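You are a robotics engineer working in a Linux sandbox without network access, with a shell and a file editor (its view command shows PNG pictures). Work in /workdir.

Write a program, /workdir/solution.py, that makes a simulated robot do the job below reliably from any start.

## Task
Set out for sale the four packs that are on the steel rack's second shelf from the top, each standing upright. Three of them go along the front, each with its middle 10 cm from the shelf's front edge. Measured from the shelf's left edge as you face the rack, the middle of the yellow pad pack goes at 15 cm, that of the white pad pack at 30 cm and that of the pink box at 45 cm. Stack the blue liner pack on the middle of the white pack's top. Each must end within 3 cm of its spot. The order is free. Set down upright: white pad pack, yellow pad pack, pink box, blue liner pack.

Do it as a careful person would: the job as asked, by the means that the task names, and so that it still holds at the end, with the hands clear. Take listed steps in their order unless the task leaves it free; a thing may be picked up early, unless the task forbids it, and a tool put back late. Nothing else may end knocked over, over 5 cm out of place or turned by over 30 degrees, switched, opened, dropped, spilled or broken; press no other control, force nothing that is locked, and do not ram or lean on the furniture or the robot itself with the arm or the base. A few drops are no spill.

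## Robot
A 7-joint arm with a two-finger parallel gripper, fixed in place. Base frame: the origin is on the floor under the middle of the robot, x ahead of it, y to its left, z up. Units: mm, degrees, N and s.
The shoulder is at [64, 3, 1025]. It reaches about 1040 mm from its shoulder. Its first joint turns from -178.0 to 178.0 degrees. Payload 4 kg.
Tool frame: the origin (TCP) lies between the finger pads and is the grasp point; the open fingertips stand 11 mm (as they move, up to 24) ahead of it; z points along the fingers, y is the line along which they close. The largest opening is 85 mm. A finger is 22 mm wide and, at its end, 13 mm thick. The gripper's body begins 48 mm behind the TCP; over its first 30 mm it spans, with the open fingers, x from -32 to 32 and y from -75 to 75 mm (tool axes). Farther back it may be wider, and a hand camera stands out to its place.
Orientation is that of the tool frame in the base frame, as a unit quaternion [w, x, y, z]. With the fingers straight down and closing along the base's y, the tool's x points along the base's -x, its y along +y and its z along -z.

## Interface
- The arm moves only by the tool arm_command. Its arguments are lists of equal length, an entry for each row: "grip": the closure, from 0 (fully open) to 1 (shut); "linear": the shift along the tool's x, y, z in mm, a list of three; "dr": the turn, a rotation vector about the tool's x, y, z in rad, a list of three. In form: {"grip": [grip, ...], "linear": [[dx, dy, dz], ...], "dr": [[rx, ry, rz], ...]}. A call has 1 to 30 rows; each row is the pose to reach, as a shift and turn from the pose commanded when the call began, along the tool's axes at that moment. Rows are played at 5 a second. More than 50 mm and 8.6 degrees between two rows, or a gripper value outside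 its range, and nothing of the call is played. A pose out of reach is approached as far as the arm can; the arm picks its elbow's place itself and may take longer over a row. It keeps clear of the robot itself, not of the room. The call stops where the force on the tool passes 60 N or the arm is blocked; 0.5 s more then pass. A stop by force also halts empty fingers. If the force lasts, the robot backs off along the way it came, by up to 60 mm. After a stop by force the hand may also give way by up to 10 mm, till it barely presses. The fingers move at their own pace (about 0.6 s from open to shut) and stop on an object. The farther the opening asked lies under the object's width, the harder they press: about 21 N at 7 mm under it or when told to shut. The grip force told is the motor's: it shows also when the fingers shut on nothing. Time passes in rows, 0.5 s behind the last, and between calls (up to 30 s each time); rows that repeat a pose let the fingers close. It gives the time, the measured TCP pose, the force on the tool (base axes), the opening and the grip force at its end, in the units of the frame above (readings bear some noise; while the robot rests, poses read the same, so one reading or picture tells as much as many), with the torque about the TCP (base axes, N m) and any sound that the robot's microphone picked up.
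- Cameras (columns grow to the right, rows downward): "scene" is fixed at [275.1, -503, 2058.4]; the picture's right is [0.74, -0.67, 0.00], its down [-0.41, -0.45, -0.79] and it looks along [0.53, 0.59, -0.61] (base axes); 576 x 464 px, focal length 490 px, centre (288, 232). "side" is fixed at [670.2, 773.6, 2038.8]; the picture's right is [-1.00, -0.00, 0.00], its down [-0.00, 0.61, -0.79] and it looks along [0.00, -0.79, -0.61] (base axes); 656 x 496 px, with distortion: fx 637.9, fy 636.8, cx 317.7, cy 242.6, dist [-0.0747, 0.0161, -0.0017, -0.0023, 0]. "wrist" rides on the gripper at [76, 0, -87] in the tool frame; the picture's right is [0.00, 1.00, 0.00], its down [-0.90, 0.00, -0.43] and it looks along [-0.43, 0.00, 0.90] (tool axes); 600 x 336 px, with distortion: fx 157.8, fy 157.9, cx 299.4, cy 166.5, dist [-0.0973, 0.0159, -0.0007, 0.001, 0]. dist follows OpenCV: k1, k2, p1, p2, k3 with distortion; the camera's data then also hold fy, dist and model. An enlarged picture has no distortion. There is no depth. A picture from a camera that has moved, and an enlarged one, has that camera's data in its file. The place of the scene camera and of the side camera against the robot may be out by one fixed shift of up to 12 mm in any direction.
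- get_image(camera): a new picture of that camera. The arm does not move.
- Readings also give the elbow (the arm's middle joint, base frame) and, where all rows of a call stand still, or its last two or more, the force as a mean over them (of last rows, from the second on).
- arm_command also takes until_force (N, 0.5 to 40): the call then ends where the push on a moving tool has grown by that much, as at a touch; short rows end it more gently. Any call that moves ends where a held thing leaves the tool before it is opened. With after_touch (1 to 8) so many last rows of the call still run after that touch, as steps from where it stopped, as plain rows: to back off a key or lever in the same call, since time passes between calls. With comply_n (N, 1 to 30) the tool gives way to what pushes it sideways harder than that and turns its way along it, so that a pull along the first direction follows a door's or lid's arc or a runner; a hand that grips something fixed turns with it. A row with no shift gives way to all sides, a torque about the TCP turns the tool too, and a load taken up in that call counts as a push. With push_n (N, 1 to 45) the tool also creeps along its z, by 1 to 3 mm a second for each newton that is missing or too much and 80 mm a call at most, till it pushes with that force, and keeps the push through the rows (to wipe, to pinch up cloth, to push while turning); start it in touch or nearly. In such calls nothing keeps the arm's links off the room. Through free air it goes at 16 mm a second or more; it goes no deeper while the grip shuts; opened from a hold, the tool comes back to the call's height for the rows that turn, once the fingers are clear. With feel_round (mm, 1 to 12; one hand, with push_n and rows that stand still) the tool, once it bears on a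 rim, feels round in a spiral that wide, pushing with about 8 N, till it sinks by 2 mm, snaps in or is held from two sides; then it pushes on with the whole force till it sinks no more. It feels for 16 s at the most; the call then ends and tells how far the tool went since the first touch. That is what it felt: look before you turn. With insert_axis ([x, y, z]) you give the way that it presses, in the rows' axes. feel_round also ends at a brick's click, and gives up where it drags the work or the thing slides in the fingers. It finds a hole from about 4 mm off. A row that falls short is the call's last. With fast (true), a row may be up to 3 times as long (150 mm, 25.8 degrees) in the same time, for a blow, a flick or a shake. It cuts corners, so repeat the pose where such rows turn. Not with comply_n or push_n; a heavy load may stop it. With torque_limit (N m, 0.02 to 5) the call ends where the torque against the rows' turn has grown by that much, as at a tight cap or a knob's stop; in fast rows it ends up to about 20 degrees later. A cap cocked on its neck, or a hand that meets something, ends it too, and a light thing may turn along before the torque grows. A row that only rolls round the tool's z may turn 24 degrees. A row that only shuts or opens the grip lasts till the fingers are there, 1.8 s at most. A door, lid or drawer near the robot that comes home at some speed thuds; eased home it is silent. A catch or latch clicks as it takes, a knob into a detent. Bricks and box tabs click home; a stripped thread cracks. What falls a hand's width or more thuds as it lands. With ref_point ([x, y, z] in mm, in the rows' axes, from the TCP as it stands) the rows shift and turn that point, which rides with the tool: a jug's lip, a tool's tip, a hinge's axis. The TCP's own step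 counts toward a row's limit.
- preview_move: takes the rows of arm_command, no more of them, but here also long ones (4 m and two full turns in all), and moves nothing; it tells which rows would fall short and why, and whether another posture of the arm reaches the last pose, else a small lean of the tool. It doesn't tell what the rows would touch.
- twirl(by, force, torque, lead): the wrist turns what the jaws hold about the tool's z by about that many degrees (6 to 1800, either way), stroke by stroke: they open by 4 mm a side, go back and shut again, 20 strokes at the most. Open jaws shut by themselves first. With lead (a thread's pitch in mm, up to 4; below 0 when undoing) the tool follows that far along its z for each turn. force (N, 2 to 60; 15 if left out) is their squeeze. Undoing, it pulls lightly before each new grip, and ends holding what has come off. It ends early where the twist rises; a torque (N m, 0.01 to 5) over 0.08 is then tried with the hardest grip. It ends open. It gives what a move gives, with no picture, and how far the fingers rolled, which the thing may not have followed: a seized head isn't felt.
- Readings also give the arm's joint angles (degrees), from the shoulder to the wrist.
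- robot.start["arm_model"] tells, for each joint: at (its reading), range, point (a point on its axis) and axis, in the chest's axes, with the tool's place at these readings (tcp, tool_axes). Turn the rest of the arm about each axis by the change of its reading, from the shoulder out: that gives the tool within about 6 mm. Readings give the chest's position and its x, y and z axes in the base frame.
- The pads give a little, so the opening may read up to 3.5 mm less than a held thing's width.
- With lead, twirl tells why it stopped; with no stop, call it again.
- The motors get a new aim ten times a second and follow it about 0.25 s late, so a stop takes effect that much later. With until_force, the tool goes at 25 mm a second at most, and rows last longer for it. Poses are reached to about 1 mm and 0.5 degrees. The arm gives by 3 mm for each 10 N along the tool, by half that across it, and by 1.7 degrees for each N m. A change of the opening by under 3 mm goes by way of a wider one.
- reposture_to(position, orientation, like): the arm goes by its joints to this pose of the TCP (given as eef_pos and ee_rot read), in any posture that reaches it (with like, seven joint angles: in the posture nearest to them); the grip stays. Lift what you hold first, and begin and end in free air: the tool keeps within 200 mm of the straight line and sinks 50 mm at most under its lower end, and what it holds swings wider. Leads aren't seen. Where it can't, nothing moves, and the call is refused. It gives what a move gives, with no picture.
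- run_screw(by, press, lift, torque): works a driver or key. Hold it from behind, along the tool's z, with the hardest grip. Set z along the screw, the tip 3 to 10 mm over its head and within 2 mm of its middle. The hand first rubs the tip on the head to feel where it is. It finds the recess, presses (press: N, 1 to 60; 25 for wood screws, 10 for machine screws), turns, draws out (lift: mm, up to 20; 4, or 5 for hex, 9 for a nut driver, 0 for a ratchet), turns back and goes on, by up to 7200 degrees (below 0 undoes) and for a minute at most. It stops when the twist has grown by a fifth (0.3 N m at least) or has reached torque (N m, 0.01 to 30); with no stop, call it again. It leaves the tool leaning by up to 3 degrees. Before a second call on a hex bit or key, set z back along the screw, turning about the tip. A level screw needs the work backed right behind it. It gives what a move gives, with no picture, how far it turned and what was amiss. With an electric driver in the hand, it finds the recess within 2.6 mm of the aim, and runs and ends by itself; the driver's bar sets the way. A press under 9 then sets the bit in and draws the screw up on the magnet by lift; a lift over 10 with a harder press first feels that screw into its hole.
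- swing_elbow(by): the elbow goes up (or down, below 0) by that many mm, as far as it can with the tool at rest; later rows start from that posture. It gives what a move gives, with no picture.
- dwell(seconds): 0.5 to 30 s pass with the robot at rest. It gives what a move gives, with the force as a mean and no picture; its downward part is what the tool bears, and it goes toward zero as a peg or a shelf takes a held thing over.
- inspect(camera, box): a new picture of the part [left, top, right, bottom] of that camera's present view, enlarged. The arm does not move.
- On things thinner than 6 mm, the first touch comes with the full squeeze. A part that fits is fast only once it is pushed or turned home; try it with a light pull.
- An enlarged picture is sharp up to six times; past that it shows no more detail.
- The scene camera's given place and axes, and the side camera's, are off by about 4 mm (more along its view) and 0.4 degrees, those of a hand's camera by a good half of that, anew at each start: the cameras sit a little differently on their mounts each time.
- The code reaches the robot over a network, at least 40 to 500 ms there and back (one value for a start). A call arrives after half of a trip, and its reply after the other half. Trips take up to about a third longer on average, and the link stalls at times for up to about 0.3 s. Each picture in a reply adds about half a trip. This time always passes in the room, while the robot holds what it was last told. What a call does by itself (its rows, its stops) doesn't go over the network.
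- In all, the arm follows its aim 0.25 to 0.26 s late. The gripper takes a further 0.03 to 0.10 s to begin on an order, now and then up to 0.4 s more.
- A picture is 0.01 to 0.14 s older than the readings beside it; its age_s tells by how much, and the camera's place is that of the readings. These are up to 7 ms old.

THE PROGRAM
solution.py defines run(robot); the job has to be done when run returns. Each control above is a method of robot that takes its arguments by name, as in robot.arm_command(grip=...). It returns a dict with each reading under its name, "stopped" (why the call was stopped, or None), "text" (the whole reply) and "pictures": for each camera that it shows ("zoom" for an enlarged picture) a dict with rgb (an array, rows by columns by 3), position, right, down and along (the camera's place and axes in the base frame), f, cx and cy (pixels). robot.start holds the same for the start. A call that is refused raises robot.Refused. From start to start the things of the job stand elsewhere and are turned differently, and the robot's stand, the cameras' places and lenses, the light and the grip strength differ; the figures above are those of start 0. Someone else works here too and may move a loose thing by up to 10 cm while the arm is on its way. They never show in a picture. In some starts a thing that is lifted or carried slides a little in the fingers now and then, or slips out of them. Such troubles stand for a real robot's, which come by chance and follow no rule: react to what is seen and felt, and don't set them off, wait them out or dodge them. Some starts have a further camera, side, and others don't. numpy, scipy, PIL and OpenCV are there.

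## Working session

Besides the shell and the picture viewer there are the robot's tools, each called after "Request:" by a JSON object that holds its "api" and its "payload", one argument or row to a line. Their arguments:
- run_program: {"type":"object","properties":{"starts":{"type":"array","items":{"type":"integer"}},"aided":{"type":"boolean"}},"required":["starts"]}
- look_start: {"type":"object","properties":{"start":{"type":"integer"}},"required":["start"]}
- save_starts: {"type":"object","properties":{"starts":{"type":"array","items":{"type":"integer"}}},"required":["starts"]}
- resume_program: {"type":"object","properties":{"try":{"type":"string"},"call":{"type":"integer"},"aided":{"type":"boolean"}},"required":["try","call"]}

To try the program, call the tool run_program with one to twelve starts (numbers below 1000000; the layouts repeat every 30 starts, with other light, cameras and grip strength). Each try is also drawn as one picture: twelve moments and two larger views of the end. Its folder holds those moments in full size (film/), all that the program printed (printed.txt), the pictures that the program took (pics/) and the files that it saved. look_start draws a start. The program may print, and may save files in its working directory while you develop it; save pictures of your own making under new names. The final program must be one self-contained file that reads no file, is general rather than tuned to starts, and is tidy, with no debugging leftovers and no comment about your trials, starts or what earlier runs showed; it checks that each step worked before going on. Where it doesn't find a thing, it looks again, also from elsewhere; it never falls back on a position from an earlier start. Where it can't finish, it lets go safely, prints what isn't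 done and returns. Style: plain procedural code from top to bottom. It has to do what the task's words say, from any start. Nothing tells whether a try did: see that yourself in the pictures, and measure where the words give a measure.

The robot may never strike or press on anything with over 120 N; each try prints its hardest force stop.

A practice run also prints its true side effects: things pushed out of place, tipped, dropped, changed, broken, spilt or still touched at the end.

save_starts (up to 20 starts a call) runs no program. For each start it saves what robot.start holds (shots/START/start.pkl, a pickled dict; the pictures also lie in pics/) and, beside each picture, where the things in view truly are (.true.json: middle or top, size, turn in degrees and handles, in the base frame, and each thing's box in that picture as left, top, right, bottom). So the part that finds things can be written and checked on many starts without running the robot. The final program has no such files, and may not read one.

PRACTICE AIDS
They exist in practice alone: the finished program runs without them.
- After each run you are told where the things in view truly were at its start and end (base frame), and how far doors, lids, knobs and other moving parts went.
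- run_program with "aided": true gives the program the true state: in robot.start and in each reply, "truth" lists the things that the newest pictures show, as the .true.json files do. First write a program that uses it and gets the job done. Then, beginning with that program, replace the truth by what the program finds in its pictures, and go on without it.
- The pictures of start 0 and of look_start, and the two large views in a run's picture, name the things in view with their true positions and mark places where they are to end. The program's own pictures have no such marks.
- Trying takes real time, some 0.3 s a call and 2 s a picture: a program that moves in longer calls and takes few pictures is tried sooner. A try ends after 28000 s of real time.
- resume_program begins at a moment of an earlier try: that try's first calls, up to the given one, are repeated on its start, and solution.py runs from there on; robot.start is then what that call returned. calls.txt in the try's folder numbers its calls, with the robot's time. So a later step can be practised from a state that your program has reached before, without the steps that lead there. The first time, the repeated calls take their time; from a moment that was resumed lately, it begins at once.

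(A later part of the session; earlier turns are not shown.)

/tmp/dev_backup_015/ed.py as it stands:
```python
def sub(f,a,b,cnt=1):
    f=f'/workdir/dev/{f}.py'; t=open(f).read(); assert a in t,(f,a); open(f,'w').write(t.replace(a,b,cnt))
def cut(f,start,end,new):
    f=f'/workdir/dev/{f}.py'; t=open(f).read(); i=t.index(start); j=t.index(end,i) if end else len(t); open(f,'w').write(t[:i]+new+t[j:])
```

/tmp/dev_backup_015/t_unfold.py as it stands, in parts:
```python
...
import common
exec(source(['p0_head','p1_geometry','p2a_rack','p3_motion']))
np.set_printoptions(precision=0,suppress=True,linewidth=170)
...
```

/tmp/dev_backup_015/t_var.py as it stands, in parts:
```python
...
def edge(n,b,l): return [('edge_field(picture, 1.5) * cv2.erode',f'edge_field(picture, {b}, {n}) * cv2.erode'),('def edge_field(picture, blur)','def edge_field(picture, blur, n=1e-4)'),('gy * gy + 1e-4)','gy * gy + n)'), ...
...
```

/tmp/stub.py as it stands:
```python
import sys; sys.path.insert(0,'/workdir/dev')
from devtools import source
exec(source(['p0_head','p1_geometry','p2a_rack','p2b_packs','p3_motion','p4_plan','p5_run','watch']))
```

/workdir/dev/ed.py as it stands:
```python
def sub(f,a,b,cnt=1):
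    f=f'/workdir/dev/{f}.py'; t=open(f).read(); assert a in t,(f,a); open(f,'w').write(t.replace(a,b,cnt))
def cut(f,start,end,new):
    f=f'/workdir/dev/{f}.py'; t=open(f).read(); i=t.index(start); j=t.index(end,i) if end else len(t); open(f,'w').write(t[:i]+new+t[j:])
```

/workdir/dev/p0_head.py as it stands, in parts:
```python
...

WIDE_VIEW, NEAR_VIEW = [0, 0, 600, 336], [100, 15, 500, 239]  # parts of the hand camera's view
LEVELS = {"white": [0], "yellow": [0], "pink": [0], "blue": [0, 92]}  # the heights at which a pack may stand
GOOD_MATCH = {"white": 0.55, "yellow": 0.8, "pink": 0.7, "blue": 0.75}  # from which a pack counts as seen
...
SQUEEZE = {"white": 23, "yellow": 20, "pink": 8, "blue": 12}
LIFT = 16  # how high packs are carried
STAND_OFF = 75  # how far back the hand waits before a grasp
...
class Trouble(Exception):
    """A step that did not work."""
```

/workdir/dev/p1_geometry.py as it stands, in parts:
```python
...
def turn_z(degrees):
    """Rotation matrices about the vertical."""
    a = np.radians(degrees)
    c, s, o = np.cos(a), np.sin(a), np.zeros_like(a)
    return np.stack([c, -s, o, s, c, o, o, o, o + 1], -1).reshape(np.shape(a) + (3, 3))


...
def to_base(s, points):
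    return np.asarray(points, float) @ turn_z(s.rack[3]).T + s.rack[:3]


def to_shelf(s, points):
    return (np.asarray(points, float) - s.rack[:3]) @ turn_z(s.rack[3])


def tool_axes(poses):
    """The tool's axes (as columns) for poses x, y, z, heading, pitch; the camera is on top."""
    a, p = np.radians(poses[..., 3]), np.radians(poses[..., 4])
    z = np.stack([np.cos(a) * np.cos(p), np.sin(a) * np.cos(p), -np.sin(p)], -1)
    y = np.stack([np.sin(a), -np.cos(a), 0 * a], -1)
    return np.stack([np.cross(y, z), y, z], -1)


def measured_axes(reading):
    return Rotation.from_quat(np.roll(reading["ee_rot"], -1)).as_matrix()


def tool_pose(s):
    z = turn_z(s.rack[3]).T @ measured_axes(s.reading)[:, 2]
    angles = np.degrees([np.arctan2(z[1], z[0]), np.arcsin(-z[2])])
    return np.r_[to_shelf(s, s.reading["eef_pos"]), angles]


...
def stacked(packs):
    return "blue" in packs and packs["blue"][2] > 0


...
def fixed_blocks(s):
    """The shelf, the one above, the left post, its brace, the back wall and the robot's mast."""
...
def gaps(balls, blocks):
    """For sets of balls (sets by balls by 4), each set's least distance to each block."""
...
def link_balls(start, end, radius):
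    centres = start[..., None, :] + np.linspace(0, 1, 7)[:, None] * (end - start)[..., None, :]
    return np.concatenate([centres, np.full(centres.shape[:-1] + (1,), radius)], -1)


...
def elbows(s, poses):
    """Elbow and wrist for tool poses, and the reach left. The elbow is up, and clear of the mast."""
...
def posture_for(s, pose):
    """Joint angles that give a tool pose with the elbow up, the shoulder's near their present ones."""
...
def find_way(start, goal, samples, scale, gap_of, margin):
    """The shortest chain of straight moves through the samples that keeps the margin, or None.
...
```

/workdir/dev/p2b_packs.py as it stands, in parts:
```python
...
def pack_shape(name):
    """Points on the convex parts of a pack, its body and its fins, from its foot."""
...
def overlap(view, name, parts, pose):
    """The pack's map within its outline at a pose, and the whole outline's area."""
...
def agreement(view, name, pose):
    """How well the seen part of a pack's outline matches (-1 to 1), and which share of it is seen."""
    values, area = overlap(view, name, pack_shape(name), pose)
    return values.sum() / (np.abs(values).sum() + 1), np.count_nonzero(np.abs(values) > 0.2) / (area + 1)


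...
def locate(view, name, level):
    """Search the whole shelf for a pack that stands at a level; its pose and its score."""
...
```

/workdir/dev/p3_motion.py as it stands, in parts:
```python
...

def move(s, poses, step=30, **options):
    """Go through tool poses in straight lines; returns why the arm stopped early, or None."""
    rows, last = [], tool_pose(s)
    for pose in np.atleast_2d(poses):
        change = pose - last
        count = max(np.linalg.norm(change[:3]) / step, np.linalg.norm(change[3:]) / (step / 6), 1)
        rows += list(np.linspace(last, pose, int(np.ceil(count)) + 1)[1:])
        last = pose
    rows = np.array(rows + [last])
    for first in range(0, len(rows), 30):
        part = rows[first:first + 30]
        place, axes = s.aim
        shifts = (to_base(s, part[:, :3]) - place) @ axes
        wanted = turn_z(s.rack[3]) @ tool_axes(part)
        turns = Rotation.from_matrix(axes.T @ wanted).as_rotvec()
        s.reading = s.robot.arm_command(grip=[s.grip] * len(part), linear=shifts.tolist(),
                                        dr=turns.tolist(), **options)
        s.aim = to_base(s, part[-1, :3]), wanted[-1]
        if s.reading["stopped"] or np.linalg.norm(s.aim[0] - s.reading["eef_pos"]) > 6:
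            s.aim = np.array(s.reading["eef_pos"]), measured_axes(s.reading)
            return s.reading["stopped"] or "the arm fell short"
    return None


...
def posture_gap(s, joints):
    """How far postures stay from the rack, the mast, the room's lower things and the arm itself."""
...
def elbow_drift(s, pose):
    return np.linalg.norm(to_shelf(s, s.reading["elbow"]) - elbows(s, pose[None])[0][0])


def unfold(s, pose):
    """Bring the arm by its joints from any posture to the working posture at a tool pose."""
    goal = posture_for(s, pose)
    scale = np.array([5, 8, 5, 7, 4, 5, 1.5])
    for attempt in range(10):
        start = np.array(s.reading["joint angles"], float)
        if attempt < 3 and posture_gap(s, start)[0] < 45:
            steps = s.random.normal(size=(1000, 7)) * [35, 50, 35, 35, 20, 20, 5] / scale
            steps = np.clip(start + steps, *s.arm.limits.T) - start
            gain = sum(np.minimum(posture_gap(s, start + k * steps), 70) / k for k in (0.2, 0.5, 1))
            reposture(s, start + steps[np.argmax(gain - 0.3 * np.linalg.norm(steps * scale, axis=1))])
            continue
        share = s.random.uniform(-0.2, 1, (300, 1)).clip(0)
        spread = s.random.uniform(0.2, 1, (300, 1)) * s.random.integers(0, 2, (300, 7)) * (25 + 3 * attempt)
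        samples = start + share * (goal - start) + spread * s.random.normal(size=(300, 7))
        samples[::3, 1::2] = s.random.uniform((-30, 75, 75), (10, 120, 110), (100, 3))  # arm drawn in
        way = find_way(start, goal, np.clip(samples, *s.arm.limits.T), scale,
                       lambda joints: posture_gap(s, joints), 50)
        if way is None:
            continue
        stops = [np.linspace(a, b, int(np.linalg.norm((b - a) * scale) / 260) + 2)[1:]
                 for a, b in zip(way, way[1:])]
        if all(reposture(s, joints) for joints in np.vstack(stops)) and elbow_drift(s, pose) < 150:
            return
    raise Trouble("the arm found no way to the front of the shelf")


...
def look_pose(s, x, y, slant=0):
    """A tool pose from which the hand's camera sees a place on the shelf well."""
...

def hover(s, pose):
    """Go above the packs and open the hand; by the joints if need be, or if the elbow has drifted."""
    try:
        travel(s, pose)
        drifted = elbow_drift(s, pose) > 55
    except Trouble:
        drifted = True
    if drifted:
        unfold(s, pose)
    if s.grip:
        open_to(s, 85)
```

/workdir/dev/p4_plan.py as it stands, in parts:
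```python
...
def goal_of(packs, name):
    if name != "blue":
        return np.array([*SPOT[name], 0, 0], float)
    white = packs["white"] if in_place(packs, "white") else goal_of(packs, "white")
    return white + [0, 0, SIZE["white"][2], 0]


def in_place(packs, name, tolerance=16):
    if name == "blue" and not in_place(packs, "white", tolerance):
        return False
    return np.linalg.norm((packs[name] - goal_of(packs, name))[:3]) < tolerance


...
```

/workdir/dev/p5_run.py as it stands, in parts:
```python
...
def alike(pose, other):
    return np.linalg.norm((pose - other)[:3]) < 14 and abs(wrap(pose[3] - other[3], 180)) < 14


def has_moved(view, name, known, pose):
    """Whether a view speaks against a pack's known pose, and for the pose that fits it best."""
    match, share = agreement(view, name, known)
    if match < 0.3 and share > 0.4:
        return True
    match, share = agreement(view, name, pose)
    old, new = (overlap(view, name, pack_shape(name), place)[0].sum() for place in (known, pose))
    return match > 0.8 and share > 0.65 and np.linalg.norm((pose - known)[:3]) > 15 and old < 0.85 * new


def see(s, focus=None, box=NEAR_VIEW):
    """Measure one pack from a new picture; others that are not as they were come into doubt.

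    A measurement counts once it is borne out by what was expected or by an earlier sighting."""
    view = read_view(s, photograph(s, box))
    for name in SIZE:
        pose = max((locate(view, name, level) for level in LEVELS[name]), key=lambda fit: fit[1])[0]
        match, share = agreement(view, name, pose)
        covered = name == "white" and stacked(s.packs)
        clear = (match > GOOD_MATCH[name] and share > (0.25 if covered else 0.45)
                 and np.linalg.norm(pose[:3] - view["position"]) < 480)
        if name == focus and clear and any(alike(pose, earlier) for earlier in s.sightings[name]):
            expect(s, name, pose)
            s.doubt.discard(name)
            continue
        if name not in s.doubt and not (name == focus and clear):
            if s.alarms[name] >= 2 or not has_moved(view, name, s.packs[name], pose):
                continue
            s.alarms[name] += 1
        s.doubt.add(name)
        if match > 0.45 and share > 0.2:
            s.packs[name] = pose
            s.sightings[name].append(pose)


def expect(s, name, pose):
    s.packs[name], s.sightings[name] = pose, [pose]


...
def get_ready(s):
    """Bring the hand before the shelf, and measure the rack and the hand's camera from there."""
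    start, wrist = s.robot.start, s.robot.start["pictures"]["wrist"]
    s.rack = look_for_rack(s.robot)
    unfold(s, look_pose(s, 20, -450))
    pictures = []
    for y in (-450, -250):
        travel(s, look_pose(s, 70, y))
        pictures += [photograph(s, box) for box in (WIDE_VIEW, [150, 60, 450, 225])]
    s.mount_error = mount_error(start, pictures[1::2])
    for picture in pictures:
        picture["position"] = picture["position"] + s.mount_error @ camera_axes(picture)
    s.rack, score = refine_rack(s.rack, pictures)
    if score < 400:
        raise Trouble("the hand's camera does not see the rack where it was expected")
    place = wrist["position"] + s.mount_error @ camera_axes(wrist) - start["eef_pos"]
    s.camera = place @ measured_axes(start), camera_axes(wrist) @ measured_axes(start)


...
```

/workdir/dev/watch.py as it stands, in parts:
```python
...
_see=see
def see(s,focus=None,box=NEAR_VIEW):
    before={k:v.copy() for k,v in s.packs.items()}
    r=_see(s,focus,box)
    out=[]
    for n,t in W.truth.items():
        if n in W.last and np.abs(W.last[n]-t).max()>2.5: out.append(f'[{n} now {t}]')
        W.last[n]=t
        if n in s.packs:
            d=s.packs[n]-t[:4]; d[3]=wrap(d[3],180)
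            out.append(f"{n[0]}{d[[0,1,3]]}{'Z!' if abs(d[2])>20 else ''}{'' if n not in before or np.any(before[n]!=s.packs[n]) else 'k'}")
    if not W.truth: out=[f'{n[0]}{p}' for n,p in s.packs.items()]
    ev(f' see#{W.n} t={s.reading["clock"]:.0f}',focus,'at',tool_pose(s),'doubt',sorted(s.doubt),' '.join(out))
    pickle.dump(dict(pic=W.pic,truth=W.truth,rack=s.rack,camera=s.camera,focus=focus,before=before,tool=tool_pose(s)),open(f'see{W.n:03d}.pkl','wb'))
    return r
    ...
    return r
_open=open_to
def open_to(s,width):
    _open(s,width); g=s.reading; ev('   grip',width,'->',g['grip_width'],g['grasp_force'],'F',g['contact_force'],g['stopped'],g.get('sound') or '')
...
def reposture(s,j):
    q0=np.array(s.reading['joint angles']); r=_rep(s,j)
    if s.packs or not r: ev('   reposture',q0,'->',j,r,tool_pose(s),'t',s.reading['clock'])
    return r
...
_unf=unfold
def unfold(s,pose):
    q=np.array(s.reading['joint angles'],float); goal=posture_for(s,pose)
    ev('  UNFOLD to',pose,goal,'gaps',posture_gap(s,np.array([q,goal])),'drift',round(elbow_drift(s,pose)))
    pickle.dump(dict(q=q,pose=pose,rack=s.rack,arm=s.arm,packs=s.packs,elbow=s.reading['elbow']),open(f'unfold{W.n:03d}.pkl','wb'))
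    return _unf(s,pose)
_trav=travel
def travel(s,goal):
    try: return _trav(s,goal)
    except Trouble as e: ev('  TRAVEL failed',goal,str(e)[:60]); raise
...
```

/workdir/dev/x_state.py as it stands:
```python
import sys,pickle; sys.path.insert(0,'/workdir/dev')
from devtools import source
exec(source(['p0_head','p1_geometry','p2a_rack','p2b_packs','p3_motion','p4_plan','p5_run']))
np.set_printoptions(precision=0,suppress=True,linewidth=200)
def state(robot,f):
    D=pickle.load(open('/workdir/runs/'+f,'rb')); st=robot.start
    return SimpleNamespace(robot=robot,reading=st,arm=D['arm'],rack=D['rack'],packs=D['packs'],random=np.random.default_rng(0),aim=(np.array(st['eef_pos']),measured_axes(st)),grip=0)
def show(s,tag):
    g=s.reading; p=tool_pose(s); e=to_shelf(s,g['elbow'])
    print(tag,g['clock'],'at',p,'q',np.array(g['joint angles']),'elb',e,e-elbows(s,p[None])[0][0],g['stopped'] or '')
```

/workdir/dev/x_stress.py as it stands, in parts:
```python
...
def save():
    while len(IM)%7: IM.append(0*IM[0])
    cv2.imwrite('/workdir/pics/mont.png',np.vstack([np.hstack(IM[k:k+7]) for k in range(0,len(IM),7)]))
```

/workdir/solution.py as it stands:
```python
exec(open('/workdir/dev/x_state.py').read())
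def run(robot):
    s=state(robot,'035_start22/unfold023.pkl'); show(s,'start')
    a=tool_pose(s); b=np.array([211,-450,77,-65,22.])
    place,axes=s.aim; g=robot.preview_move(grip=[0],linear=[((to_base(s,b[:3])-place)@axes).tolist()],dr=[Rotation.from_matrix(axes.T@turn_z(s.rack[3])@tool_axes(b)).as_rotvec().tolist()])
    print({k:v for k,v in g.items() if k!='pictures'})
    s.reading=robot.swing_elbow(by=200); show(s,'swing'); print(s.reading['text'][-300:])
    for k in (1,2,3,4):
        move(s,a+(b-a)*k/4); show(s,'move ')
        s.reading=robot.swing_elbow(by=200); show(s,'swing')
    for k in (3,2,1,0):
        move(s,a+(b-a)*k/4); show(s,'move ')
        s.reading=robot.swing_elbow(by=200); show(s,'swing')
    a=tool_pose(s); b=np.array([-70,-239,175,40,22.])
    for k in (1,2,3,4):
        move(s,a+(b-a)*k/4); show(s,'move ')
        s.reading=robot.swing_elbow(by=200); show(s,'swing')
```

```bash
cd /workdir; grep -rhoE "blocked \([^)]*\)" runs/*/printed.txt runs/*/events.txt | sort | uniq -c; grep -rl "blocked" runs/*/printed.txt runs/*/events.txt | head -30; grep -rhi "refus" runs/*/printed.txt | cut -c1-250 | sort | uniq -c | sort -rn | head; cat runs/036_start22/printed.txt | cut -c1-220 | head -40; ls runs/035_start27 runs/035_start27/film
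```

```text
      2 blocked (arm near the robot's body)
      4 blocked (forearm on something outside)
runs/009_start10/printed.txt
runs/016_start22/printed.txt
runs/035_start22/printed.txt
runs/009_start10/events.txt
runs/035_start22/events.txt
      1 refused [  8.9 -19.   -6.7  68.1  16.7  57.9 -15.2] it found no way there; nothing moved
      1 Refused: it found no way there; nothing moved
start 205.2 at [  45. -500.  175.  -10.   22.] q [ 63. -13. 102.  39. -22.  80.  28.] elb [-371. -288.   60.] [18. 34. 12.] 
{'stopped': None, 'text': 'every row is in reach', 'every row is in reach': ''}
swing 208.0 at [  45. -500.  175.  -10.   22.] q [ 75.  -8. 132.  38. -40.  84.  34.] elb [-340. -258.   66.] [49. 63. 18.] 
e: [-0.01, 0.03, -0.02]
grip_width: 84.6
grasp_force: 0.1
joint angles: [74.9, -8.1, 132.3, 38.4, -40.5, 83.7, 34.5]
elbow: [60.7, -57.1, 1443.0]
out of reach, approached as far as the arm can: row 1
chest position: [-0.0, -0.2, 1024.7]
chest axes: [[1.0, 0.0, 0.0], [0.0, 1.0, 0.0], [0.0, 0.0, 1.0]]
move  209.8 at [  87. -487.  149.  -24.   22.] q [ 75.   4. 134.  54. -37.  68.  27.] elb [-319. -174.   69.] [ 77. 116.  14.] 
swing 211.0 at [  87. -487.  149.  -24.   22.] q [ 75.   4. 134.  54. -37.  68.  27.] elb [-319. -174.   69.] [ 77. 116.  14.] 
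move  212.8 at [ 130. -476.  126.  -37.   22.] q [ 66.  10. 113.  58. -15.  57.   4.] elb [-295. -137.   61.] [ 59. 131.  -2.] 
swing 214.6 at [ 130. -477.  126.  -37.   22.] q [ 82.   5. 118.  58.  -0.  56.  -4.] elb [-321. -164.   70.] [ 34. 104.   7.] 
move  216.6 at [ 171. -463.  100.  -51.   22.] q [ 48.  16.  87.  56.   6.  58. -23.] elb [-249. -115.   53.] [ 35. 127. -10.] 
swing 218.4 at [ 171. -464.  100.  -51.   22.] q [ 48.  16.  86.  56.   6.  58. -23.] elb [-249. -118.   51.] [ 36. 124. -12.] 
move  220.2 at [ 213. -450.   76.  -65.   22.] q [ 31.  32.  83.  40.   1.  71. -34.] elb [-142.  -93.    3.] [ 39. 118. -34.] 
swing 222.6 at [ 213. -450.   77.  -65.   22.] q [ 21.  24.  46.  40.  32.  74. -46.] elb [-175. -142.   31.] [ 6. 69. -6.] 
move  224.3 at [ 172. -464.  102.  -51.   22.] q [ 25.   9.  42.  54.  32.  62. -36.] elb [-275. -177.   62.] [ 7. 64. -0.] 
swing 225.6 at [ 172. -464.  102.  -51.   22.] q [ 25.   9.  42.  54.  32.  62. -36.] elb [-275. -177.   62.] [ 7. 65. -0.] 
move  227.4 at [ 130. -476.  126.  -38.   22.] q [ 21.  -2.  42.  58.  19.  57. -16.] elb [-342. -207.   70.] [13. 60.  7.] 
swing 228.6 at [ 130. -476.  126.  -38.   22.] q [ 21.  -2.  42.  58.  19.  57. -16.] elb [-342. -207.   70.] [13. 60.  7.] 
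move  230.4 at [  88. -489.  151.  -24.   22.] q [ 26.  -5.  63.  53. -11.  64.  14.] elb [-365. -224.   68.] [26. 67. 13.] 
swing 231.6 at [  88. -489.  151.  -24.   22.] q [ 26.  -5.  63.  53. -11.  64.  14.] elb [-360. -221.   70.] [31. 70. 14.] 
move  233.8 at [  46. -503.  175.  -10.   22.] q [ 63. -14.  99.  38. -18.  79.  27.] elb [-372. -290.   60.] [15. 32. 12.] 
swing 235.7 at [  46. -502.  175.  -10.   22.] q [ 68. -10. 117.  38. -32.  81.  32.] elb [-355. -273.   66.] [32. 49. 18.] 
move  237.5 at [  19. -438.  175.    2.   22.] q [ 51.  -9. 107.  41. -47.  91.  40.] elb [-365. -256.   64.] [48. 60. 18.] 
swing 238.7 at [  19. -438.  175.    2.   22.] q [ 51.  -9. 107.  41. -47.  91.  40.] elb [-363. -257.   65.] [49. 60. 19.] 
move  240.5 at [  -9. -372.  174.   15.   22.] q [ 39.  -7. 104.  43. -62. 102.  46.] elb [-365. -238.   70.] [65. 73. 26.] 
swing 241.7 at [  -9. -372.  174.   15.   22.] q [ 39.  -7. 104.  43. -62. 102.  46.] elb [-362. -240.   66.] [68. 71. 22.] 
move  243.4 at [ -38. -305.  173.   27.   22.] q [ 26.  -8.  85.  45. -66. 109.  48.] elb [-383. -236.   64.] [56. 69. 21.] 
swing 244.7 at [ -38. -305.  173.   27.   22.] q [ 26.  -8.  86.  45. -66. 109.  48.] elb [-383. -236.   64.] [56. 69. 21.] 
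move  246.4 at [ -67. -237.  175.   40.   22.] q [ 30. -14.  68.  46. -56. 107.  45.] elb [-421. -259.   58.] [19. 40. 14.] 
swing 248.0 at [ -67. -237.  175.   40.   22.] q [ 23. -11.  72.  46. -66. 112.  48.] elb [-405. -238.   62.] [35. 62. 18.] 
runs/035_start27:
calls.txt
events.txt
film
film.png
pics
printed.txt
see005.pkl
see006.pkl
see007.pkl
see008.pkl
see009.pkl
see010.pkl
see011.pkl
see012.pkl
see013.pkl
see014.pkl
see015.pkl
see016.pkl
see017.pkl
see018.pkl
see019.pkl
see020.pkl
see021.pkl
see022.pkl
see023.pkl
see024.pkl
see025.pkl
see026.pkl
see027.pkl
see028.pkl
see029.pkl
see030.pkl
see031.pkl
see032.pkl
see033.pkl
see034.pkl
see035.pkl
solution.py
unfold000.pkl
unfold005.pkl
unfold006.pkl
unfold009.pkl
unfold012.pkl
unfold019.pkl
unfold025.pkl
unfold028.pkl
unfold031.pkl

runs/035_start27/film:
00_0s.png
01_17s.png
02_39s.png
03_69s.png
04_89s.png
05_110s.png
06_136s.png
07_166s.png
08_203s.png
09_238s.png
10_284s.png
11_327s.png
```

```bash
cd /workdir; grep -B3 -A3 blocked runs/009_start10/events.txt | cut -c1-260; grep -rhoE "near the robot's body|[a-z ]*blocked[^;]*" runs/*/calls.txt | sort | uniq -c; cat runs/035_start27/printed.txt | tail; python - <<'E'
from PIL import Image
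a=Image.open('/workdir/runs/035_start27/film/11_327s.png'); print(a.size); a.save('/workdir/pics/tmp.png')
E
```

```text
   grip 56 -> 56.9 3.2 F [-1.4, 0.9, 0.2] None 
   grip 85 -> 84.7 0.0 F [0.7, -0.2, -0.5] None 
 see#59 t=526 white at [  17. -217.   81.    4.   22.] doubt [] w[4. 1. 4.] y[ -3.   5. -15.]k p[-3.  2.  0.]k b[-4.  1. -1.]k
   move {} at [ -42. -245.  114.    2.   22.] w 84.7 0.1 F [1.0, -0.7, 0.8] q [-83. -25.  -1.  75. -70. 100.  50.] elb [183. 232.  17.] stopped in row 4: the arm was blocked (arm near the robot's body); the commanded pose is now the measured one 
carry w [ 290. -300.    0.]; push p [ 127. -693.  -71.]; carry p [ 100. -720.    0.]; carry y [ 100. -150.    0.]; carry w [ 100. -300.    0.]; carry b [ 100. -300.    0.]; carry p [ 100. -450.    0.]; All four packs are set out.
(640, 400)
```

View /workdir/runs/035_start27/film.png

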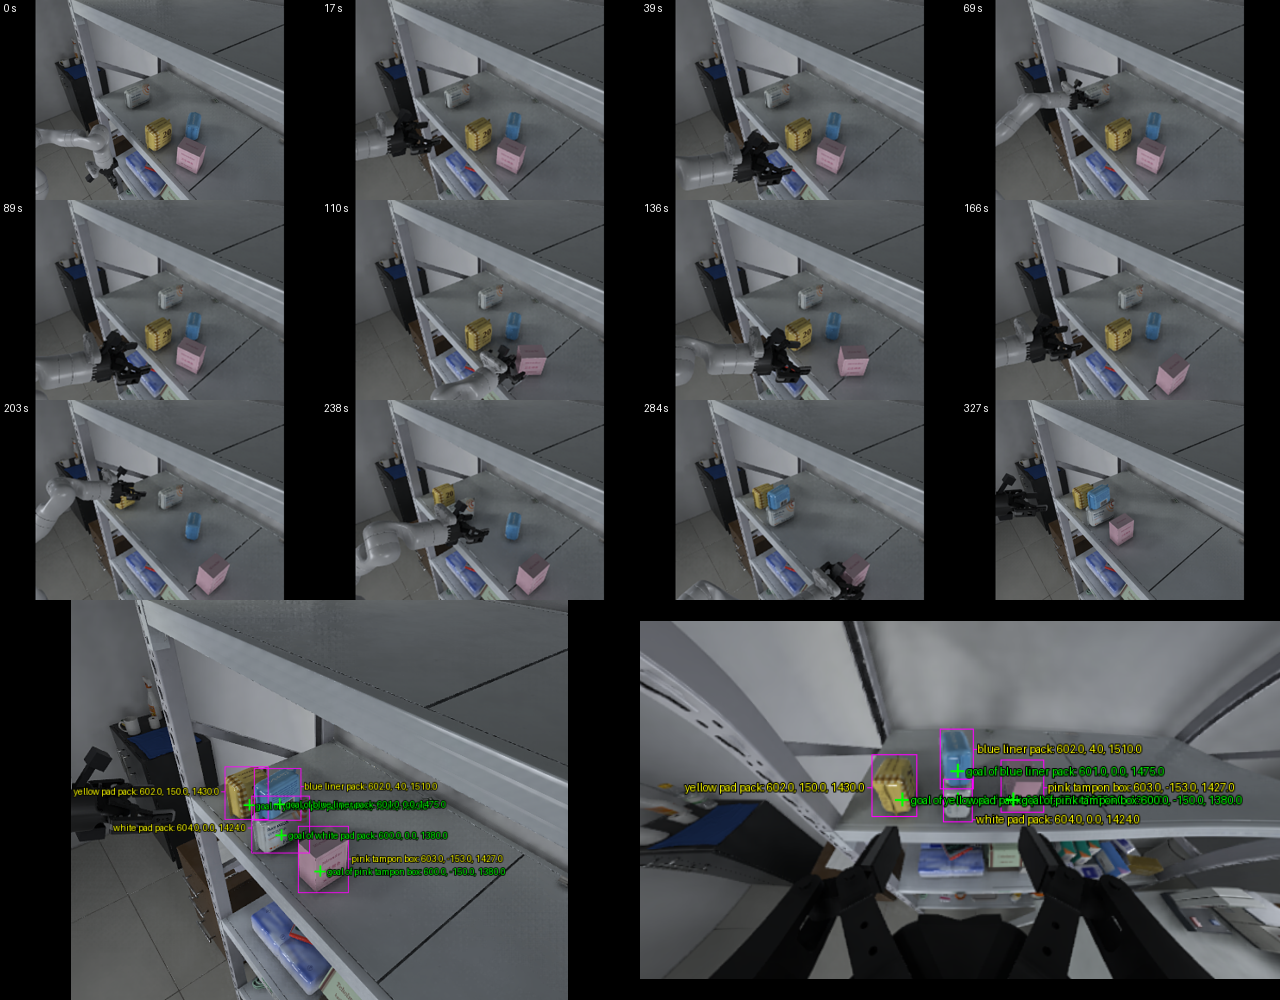

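```bash
cd /workdir/dev; rm -rf /tmp/dev_backup_036; cp -r /workdir/dev /tmp/dev_backup_036; python - <<'E'
from ed import *
cut('p3_motion','def move(s, poses','def open_to','''def lift_elbow(s):
    """Left to itself the elbow sinks sideways, and with it the forearm towards the shelf's edge."""
    sunk = elbows(s, tool_pose(s)[None])[0][0, 2] - to_shelf(s, s.reading["elbow"])[2]
    if sunk > 10:
        s.reading = s.robot.swing_elbow(by=sunk + 10)


def move(s, poses, step=30, **options):
    """Go through tool poses in straight lines; returns why the arm stopped early, or None.

    Where the forearm is near the rack it goes in short legs, with the elbow lifted before each."""
    rows, last = [], tool_pose(s)
    for pose in np.atleast_2d(poses):
        change = pose - last
        count = max(np.linalg.norm(change[:3]) / step, np.linalg.norm(change[3:]) / (step / 6), 1)
        rows += list(np.linspace(last, pose, int(np.ceil(count)) + 1)[1:])
        last = pose
    rows = np.array(rows + [last])
    elbow, wrist, _ = elbows(s, rows)
    near = (gaps(link_balls(elbow, wrist, 45), fixed_blocks(s)[:3]).min(1) < 140) & (not options)
    legs = np.ceil(np.cumsum(near * np.r_[1, np.linalg.norm(np.diff(wrist, axis=0), axis=1)]) / 80)
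    first = 0
    while first < len(rows):
        part = rows[first:][legs[first:] == legs[first]][:30]
        if near[first]:
            lift_elbow(s)
        first += len(part)
        place, axes = s.aim
        shifts = (to_base(s, part[:, :3]) - place) @ axes
        wanted = turn_z(s.rack[3]) @ tool_axes(part)
        turns = Rotation.from_matrix(axes.T @ wanted).as_rotvec()
        s.reading = s.robot.arm_command(grip=[s.grip] * len(part), linear=shifts.tolist(),
                                        dr=turns.tolist(), **options)
        s.aim = to_base(s, part[-1, :3]), wanted[-1]
        if s.reading["stopped"] or np.linalg.norm(s.aim[0] - s.reading["eef_pos"]) > 6:
            s.aim = np.array(s.reading["eef_pos"]), measured_axes(s.reading)
            return s.reading["stopped"] or "the arm fell short"
    return None


''')
cut('p3_motion','def unfold(s, pose)','def travel','''def shy_away(s):
    """Turn the joints a little away from whatever the arm is near."""
    for _ in range(3):
        start = np.array(s.reading["joint angles"], float)
        if posture_gap(s, start)[0] >= 45:
            return
        steps = s.random.normal(size=(1000, 7)) * [35, 50, 35, 35, 20, 20, 5] / SWEEP
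        steps = np.clip(start + steps, *s.arm.limits.T) - start
        gain = sum(np.minimum(posture_gap(s, start + k * steps), 70) / k for k in (0.2, 0.5, 1))
        reposture(s, start + steps[np.argmax(gain - 0.3 * np.linalg.norm(steps * SWEEP, axis=1))])


def unfold(s, pose, attempts=10):
    """Bring the arm by its joints from any posture to the working posture at a tool pose, if it can."""
    goal = posture_for(s, pose)
    for attempt in range(attempts):
        start = np.array(s.reading["joint angles"], float)
        share = s.random.uniform(-0.2, 1, (300, 1)).clip(0)
        spread = s.random.uniform(0.2, 1, (300, 1)) * s.random.integers(0, 2, (300, 7)) * (28 + 3 * attempt)
        samples = start + share * (goal - start) + spread * s.random.normal(size=(300, 7))
        samples[::3, 1::2] = s.random.uniform((-30, 75, 75), (10, 120, 110), (100, 3))  # arm drawn in
        way = find_way(start, goal, np.clip(samples, *s.arm.limits.T), SWEEP,
                       lambda joints: posture_gap(s, joints), 50)
        if way is None:
            continue
        stride = 260 / (1 + attempt % 2)
        stops = [np.linspace(a, b, int(np.linalg.norm((b - a) * SWEEP) / stride) + 2)[1:]
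                 for a, b in zip(way, way[1:])]
        if all(reposture(s, joints) for joints in np.vstack(stops)) and elbow_drift(s, pose) < 150:
            return True
    return False


''')
cut('p3_motion','def hover(s, pose)',None,'''def hover(s, pose):
    """Go above the packs and open the hand; by the joints if need be, or if the elbow has drifted."""
    try:
        travel(s, pose)
        if elbow_drift(s, pose) > 55 and not unfold(s, pose, 2):
            travel(s, pose)
    except Trouble:
        if not unfold(s, pose):
            raise
    if s.grip:
        open_to(s, 85)
''')
sub('p0_head','''
WIDE_VIEW, NEAR''','''SWEEP = np.array([5, 8, 5, 7, 4, 5, 1.5])  # about how far a degree of each joint moves the arm

WIDE_VIEW, NEAR''')
sub('p5_run','''    unfold(s, look_pose(s, 20, -450))
''','''    shy_away(s)
    if not unfold(s, look_pose(s, 20, -450)):
        raise Trouble("the arm found no way to the front of the shelf")
''')
cut('p5_run','def has_moved','def see(','''def has_moved(view, name, known, pose):
    """Whether a view speaks against a pack's known pose, or for the nearby pose that fits it best."""
    if alike(known, pose):
        return False
    match, share = agreement(view, name, known)
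    if match < 0.3 and share > 0.4:
        return True
    match, share = agreement(view, name, pose)
    old, new = (overlap(view, name, pack_shape(name), place)[0].sum() for place in (known, pose))
    return match > 0.8 and share > 0.65 and 15 < np.linalg.norm((pose - known)[:3]) < 140 and old < 0.85 * new


''')
sub('p5_run','''        pose = max((locate(view, name, level) for level in LEVELS[name]), key=lambda fit: fit[1])[0]
        match, share = agreement(view, name, pose)
        covered = name == "white" and stacked(s.packs)
''','''        covered = name == "white" and name in s.packs and stacked(s.packs)
        if covered and agreement(view, name, s.packs[name])[0] > 0.7:
            pose = s.packs[name]  # enough shows to bear its pose out, too little to measure it anew
        else:
            pose = max((locate(view, name, level) for level in LEVELS[name]), key=lambda fit: fit[1])[0]
        match, share = agreement(view, name, pose)
''')
sub('p4_plan','tolerance=16','tolerance=18')
sub('watch','def unfold(s,pose):','def unfold(s,pose,*a):')
sub('watch','    return _unf(s,pose)','    r=_unf(s,pose,*a)\n    if not r: ev("  UNFOLD failed")\n    return r')
sub('watch','_open=open_to','''_le=lift_elbow
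def lift_elbow(s):
    t=s.reading['clock']; p=tool_pose(s); e=to_shelf(s,s.reading['elbow']); _le(s); e2=to_shelf(s,s.reading['elbow'])
    w=elbows(s,p[None])[1]; g=gaps(link_balls(e[None],w,0),fixed_blocks(s)[:3]).min()
    ev('     leg at',p,'elb',e,'gap',round(g),*(('SWING',e2,'tool moved',np.round(np.abs(tool_pose(s)-p).max(),1),s.reading['stopped'] or '') if s.reading['clock']>t else ()))
_open=open_to''')
E
cat t_unfold.py; grep -n "tolerance" p4_plan.py; sed -n 33,38p p0_head.py
```

```text
from devtools import *
import common
exec(source(['p0_head','p1_geometry','p2a_rack','p3_motion']))
np.set_printoptions(precision=0,suppress=True,linewidth=170)
class Fake:
    class Refused(Exception): pass
    def reposture_to(self,position,orientation,like):
        self.n.append(np.array(like)); return {'eef_pos':position,'ee_rot':orientation,'joint angles':like,'stopped':None,'elbow':forward(s.arm,np.array(like))[2][0,3]}
seeds=[int(a) for a in sys.argv[2:]] or [0]
for i in ([int(a) for a in sys.argv[1].split(',')] if sys.argv[1]!='all' else range(20)):
  for seed in seeds:
    st=common.load(i); rack=get_rack(dict(truth=common.truth(i)))
    r=Fake(); r.n=[]
    s=SimpleNamespace(robot=r,arm=read_arm(st),rack=rack+np.random.default_rng(seed).normal(size=4)*[8,8,0,.5]*(seed>0),reading=st,random=np.random.default_rng(seed))
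    s.packs={}; pose=look_pose(s,20,-450); t0=time.time(); g=posture_for(s,pose)
    print(i,to_shelf(s,s.arm.shoulder)[:2],round(rack[3]),pose,posture_gap(s,np.array([st['joint angles'],g])),np.array(st['joint angles']),g,end=' ')
    try: unfold(s,pose)
    except Trouble as e: print('FAIL',end=' ')
    print(len(r.n),posture_gap(s,np.array(r.n)).min().round() if r.n else '',round(time.time()-t0,1),flush=True)
139:def in_place(packs, name, tolerance=18):
140:    if name == "blue" and not in_place(packs, "white", tolerance):
142:    return np.linalg.norm((packs[name] - goal_of(packs, name))[:3]) < tolerance
RACK_LINES = ([((0, -WIDTH, z), (0, 0, z)) for z in BEAM_EDGES]
              + [((20, -697, z), (500, -697, z)) for z in (0, 0, STOREY)]  # the seam between the panels
              + [((x, y, -300), (x, y, STOREY)) for x, y in ((0, 0), (0, 46), (POST, 0))]
              + [((POST, 0, 0), (500, 0, 0)), ((500, -WIDTH, 0), (500, 0, 0))])

# The mast on the robot's stand and its head: middle and half sizes in the base frame.
```

```bash
cd /workdir/dev; python - <<'E'
from ed import *
sub('p5_run','''        if name == focus and clear and any(alike(pose, earlier) for earlier in s.sightings[name]):
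''','''        borne_out = any(alike(pose, earlier) and np.linalg.norm(view["position"] - eye) > 25
                        for earlier, eye in s.sightings[name])
        if name == focus and clear and borne_out:
''')
sub('p5_run','s.sightings[name].append(pose)','s.sightings[name].append((pose, view["position"]))')
sub('p5_run','s.packs[name], s.sightings[name] = pose, [pose]','s.packs[name], s.sightings[name] = pose, [(pose, np.inf)]')
sub('p5_run','by what was expected or by an earlier sighting.','by what was expected or by a sighting from elsewhere.')
sub('p4_plan','''def in_place(packs, name, tolerance=18):
    if name == "blue" and not in_place(packs, "white", tolerance):
        return False
    return np.linalg.norm((packs[name] - goal_of(packs, name))[:3]) < tolerance''','''def in_place(packs, name):
    if name == "blue" and not in_place(packs, "white"):
        return False
    return np.linalg.norm((packs[name] - goal_of(packs, name))[:3]) < TOLERANCE''')
sub('p0_head','LIFT = 16 ','TOLERANCE = 18  # how near its spot a pack has to be measured\nLIFT = 16 ')
sub('t_unfold','''    try: unfold(s,pose)
    except Trouble as e: print('FAIL',end=' ')''','''    shy_away(s)
    if not unfold(s,pose): print('FAIL',end=' ')''')
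sub('t_unfold','else range(20)','else range(30)')
E
ls ../shots | tr '\n' ' '; sed -n 1,30p common.py; time python t_unfold.py all 0 1 | cut -c1-200
```

```text
0 1 10 11 12 13 14 15 16 17 18 19 2 3 4 5 6 7 8 9 import pickle,json,cv2,numpy as np,glob,os
def load(i): return pickle.load(open(f'/workdir/shots/{i}/start.pkl','rb'))
def truth(i): return json.load(open(f'/workdir/shots/{i}/pics/000_scene.true.json'))['things']
def Rz(a):
    c,s=np.cos(a),np.sin(a); return np.array([[c,-s,0],[s,c,0],[0,0,1]])
def rack_true(things):
    for t in things:
        if 'left panel' in t['name']:
            a=np.radians(t['yaw']+90); R=Rz(a)
            o=np.array(t['top'])-R@np.array([258,-355,0]); return o,a
    return None
def proj(c,P):
    P=np.asarray(P,float)-np.asarray(c['position'])
    z=P@np.asarray(c['along']);x=P@np.asarray(c['right'])/z;y=P@np.asarray(c['down'])/z
    if 'dist' in c and c['dist'] is not None:
        k1,k2,p1,p2,k3=c['dist'];r=x*x+y*y;g=1+k1*r+k2*r*r+k3*r**3
        x,y=x*g+2*p1*x*y+p2*(r+2*x*x),y*g+p1*(r+2*y*y)+2*p2*x*y
    return np.stack([c['f']*x+c['cx'],c.get('fy',c['f'])*y+c['cy']],-1)
def ray(c,uv):
    uv=np.asarray(uv,float).reshape(-1,1,2)
    K=np.array([[c['f'],0,c['cx']],[0,c.get('fy',c['f']),c['cy']],[0,0,1]])
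    n=cv2.undistortPointsIter(uv,K,np.asarray(c.get('dist',np.zeros(5)),float),None,None,(3,50,1e-8))[:,0]
    return n[:,:1]*np.asarray(c['right'])+n[:,1:]*np.asarray(c['down'])+np.asarray(c['along'])
0 [-540. -400.] 0 [-150. -450.  175.    0.   22.] [ 84. 122.] [129. -49.  54.  93.  42. 114. 114.] [ 24. -16.  20.  56.   7.  71.   1.] 3 122.0 0.3
0 [-538. -413.] 0 [-150. -450.  175.    0.   22.] [ 84. 117.] [129. -49.  54.  93.  42. 114. 114.] [ 23. -16.  17.  56.   9.  71.  -2.] 3 117.0 0.3
1 [-540. -400.] 0 [-150. -450.  175.    0.   22.] [ 85. 113.] [  4.  -0.  -0.  91.   0.  89. 175.] [ 18. -15.  18.  56.   2.  71.   4.] 2 84.0 0.3
1 [-538. -413.] 0 [-150. -450.  175.    0.   22.] [ 85. 107.] [  4.  -0.  -0.  91.   0.  89. 175.] [ 16. -16.  15.  56.   4.  71.   1.] 2 83.0 0.3
2 [-308.    8.] 45 [-140. -392.  175.  -20.   22.] [ 15. 141.] [128. -49.  54.  93.  42. 115. 115.] [ 88. -26.  85.  27.  -9.  95.  31.] 5 56.0 0.8
2 [-315.    1.] 45 [-140. -392.  175.  -20.   22.] [ 19. 141.] [128. -49.  54.  93.  42. 115. 115.] [ 84. -24.  85.  30. -11.  93.  32.] 4 57.0 0.5
3 [-540. -300.] 0 [-150. -450.  175.    0.   22.] [ 85. 142.] [  -7.    0.   -3.   91.   -0.   89. -175.] [ 34. -16.  47.  51.  -7.  74.  17.] 3 96.0 0.5
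3 [-539. -313.] 0 [-150. -450.  175.    0.   22.] [ 85. 141.] [  -7.    0.   -3.   91.   -0.   89. -175.] [ 31. -16.  43.  52.  -6.  73.  16.] 2 84.0 0.4
4 [-540. -300.] 0 [-150. -450.  175.    0.   22.] [ 85. 140.] [-118.  -27.  -72.   90.  -26.   98. -136.] [ 29. -14.  47.  51. -12.  74.  20.] 5 52.0 1.1
4 [-539. -313.] 0 [-150. -450.  175.    0.   22.] [ 85. 135.] [-118.  -27.  -72.   90.  -26.   98. -136.] [ 25. -14.  42.  52. -11.  74.  18.] 5 60.0 0.8
5 [-340. -350.] 0 [-150. -450.  175.    0.   22.] [  0. 124.] [ 21.  -0.  -5.  92.   0.  89. 154.] [ 13. -32.  18.  54.   1.  89.  10.] 4 60.0 0.4
5 [-339. -360.] 0 [-150. -450.  175.    0.   22.] [  0. 124.] [ 21.  -0.  -5.  92.   0.  89. 154.] [ 12. -33.  15.  54.   3.  89.   7.] 3 53.0 0.4
6 [-540. -400.] 0 [-150. -450.  175.    0.   22.] [ 84. 122.] [128. -49.  54.  93.  42. 114. 114.] [ 24. -16.  20.  56.   7.  71.   1.] 3 122.0 0.3
6 [-538. -413.] 0 [-150. -450.  175.    0.   22.] [ 84. 117.] [128. -49.  54.  93.  42. 114. 114.] [ 23. -16.  17.  56.   9.  71.  -1.] 3 117.0 0.2
7 [-340. -300.] 0 [-150. -450.  175.    0.   22.] [ -7. 128.] [117. -17.  74.  93.  16.  91. 137.] [ 15. -31.  29.  51.  -4.  91.  18.] 6 82.0 0.6
7 [-339. -311.] 0 [-150. -450.  175.    0.   22.] [ -7. 127.] [117. -17.  74.  93.  16.  91. 137.] [ 14. -32.  26.  52.  -2.  90.  15.] 5 57.0 0.6
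8 [-458. -458.] -45 [-147. -420.  175.  -10.   22.] [85. 79.] [ 85. -11.  76.  93.  11.  90. 171.] [ 29. -16.   1.  56.  71. 102. -41.] 3 79.0 0.4
8 [-450. -469.] -45 [-150. -450.  175.    0.   22.] [85. 79.] [ 85. -11.  76.  93.  11.  90. 171.] [ 14. -23.   1.  58.  53.  91. -30.] 3 67.0 0.4
9 [-408. -307.] -45 [-101. -380.  175.  -30.   22.] [84. 80.] [-20.  25. -56.  70.  21.  95. 149.] [  9. -16.   1.  56.  70. 102. -41.] 4 77.0 0.6
9 [-402. -318.] -45 [-101. -380.  175.  -30.   22.] [84. 74.] [-20.  25. -56.  70.  21.  95. 149.] [  7. -15.  -1.  56.  71. 103. -42.] 4 55.0 0.5
10 [-340. -200.] 0 [-150. -450.  175.    0.   22.] [-20. 140.] [ 94. -35.  66.  93.  32. 101. 155.] [ 29. -28.  57.  39. -13.  97.  30.] 4 62.0 0.4
10 [-340. -211.] 0 [-150. -450.  175.    0.   22.] [-20. 139.] [ 94. -35.  66.  93.  32. 101. 155.] [ 26. -28.  54.  41. -12.  96.  29.] 4 32.0 0.5
11 [-540. -400.] 0 [-150. -450.  175.    0.   22.] [ 85. 113.] [  8.  -0.   3.  92.   0.  89. 175.] [ 18. -15.  18.  56.   2.  71.   3.] 2 83.0 0.3
11 [-538. -413.] 0 [-150. -450.  175.    0.   22.] [ 85. 108.] [  8.  -0.   3.  92.   0.  89. 175.] [ 16. -16.  15.  56.   4.  71.   1.] 2 83.0 0.2
12 [-540. -400.] 0 [-150. -450.  175.    0.   22.] [ 85. 102.] [-111.  -26.  -73.   90.  -25.   98. -144.] [ 10. -15.  15.  56.  -3.  71.   7.] 4 54.0 0.6
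12 [-538. -413.] 0 [-150. -450.  175.    0.   22.] [85. 97.] [-111.  -26.  -73.   90.  -25.   98. -144.] [  8. -15.  12.  56.  -1.  71.   4.] 5 58.0 0.5
13 [-440. -500.] 0 [-110. -559.  175.   40.   22.] [ 51. 122.] [ 36.  17.  -6.  71.   2.  92. 138.] [ 65. -21.  76.  40. -33.  99.  38.] 4 57.0 0.3
13 [-437. -512.] 0 [-110. -559.  175.   40.   22.] [ 51. 122.] [ 36.  17.  -6.  71.   2.  92. 138.] [ 60. -20.  73.  42. -34.  98.  38.] 4 71.0 0.3
14 [-390. -450.] 0 [-127. -535.  175.   30.   22.] [ -1. 143.] [ 45.  17.   7.  71.  -2.  92. 141.] [ 37. -23.  57.  46. -32.  99.  36.] 4 63.0 0.6
14 [-387. -461.] 0 [ -87. -540.  175.   40.   22.] [  0. 103.] [ 45.  17.   7.  71.  -2.  92. 141.] [ 61. -22.  75.  38. -34. 103.  38.] 4 61.0 0.6
15 [-390. -450.] 0 [-127. -535.  175.   30.   22.] [ 19. 143.] [109. -25.  72.  93.  24.  95. 143.] [ 37. -23.  57.  45. -32.  99.  36.] 4 53.0 0.7
15 [-388. -461.] 0 [ -87. -540.  175.   40.   22.] [ 17. 103.] [109. -25.  72.  93.  24.  95. 143.] [ 61. -22.  76.  38. -35. 103.  39.] 4 79.0 0.6
16 [-440. -200.] 0 [-150. -450.  175.    0.   22.] [ 52. 142.] [ -32.   18.   15.   70.   -5.   93. -134.] [ 40. -23.  63.  42. -10.  87.  28.] 4 64.0 0.3
16 [-440. -211.] 0 [-150. -450.  175.    0.   22.] [ 48. 142.] [ -32.   18.   15.   70.   -5.   93. -134.] [ 36. -23.  59.  44. -10.  86.  27.] 3 96.0 0.4
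17 [-540. -200.] 0 [-150. -450.  175.    0.   22.] [ 50. 135.] [  -1.   17.   16.   71.   -5.   92. -164.] [-76.   8. -12.  37. -56.  90.  39.] 3 71.0 0.8
17 [-540. -213.] 0 [-150. -450.  175.    0.   22.] [ 49. 127.] [  -1.   17.   16.   71.   -5.   92. -164.] [-69.   5.  -2.  39. -58.  90.  40.] 3 93.0 0.9
18 [-340. -200.] 0 [-150. -450.  175.    0.   22.] [ -8. 140.] [ 44.  40.   8.  33.  -5. 107. 141.] [ 29. -28.  57.  39. -12.  97.  30.] 5 67.0 1.1
18 [-340. -210.] 0 [-150. -450.  175.    0.   22.] [-10. 139.] [ 44.  40.   8.  33.  -5. 107. 141.] [ 26. -28.  54.  41. -11.  96.  29.] 5 59.0 1.1
19 [-540. -400.] 0 [-150. -450.  175.    0.   22.] [ 85. 113.] [  5.  -0.  -0.  91.   0.  89. 175.] [ 17. -15.  18.  56.   2.  71.   3.] 2 84.0 0.3
19 [-538. -413.] 0 [-150. -450.  175.    0.   22.] [ 85. 108.] [  5.  -0.  -0.  91.   0.  89. 175.] [ 16. -16.  15.  56.   4.  71.   1.] 2 83.0 0.3Traceback (most recent call last):
  File "/workdir/dev/t_unfold.py", line 12, in <module>
    st=common.load(i); rack=get_rack(dict(truth=common.truth(i)))
  File "/workdir/dev/common.py", line 2, in load
    def load(i): return pickle.load(open(f'/workdir/shots/{i}/start.pkl','rb'))
                                    ~~~~^^^^^^^^^^^^^^^^^^^^^^^^^^^^^^^^^^^^^^
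FileNotFoundError: [Errno 2] No such file or directory: '/workdir/shots/20/start.pkl'

real	0m22.288s
user	0m21.571s
sys	0m0.648s
```

```bash
cp /tmp/stub.py /workdir/solution.py
```

```text
(no output)
```

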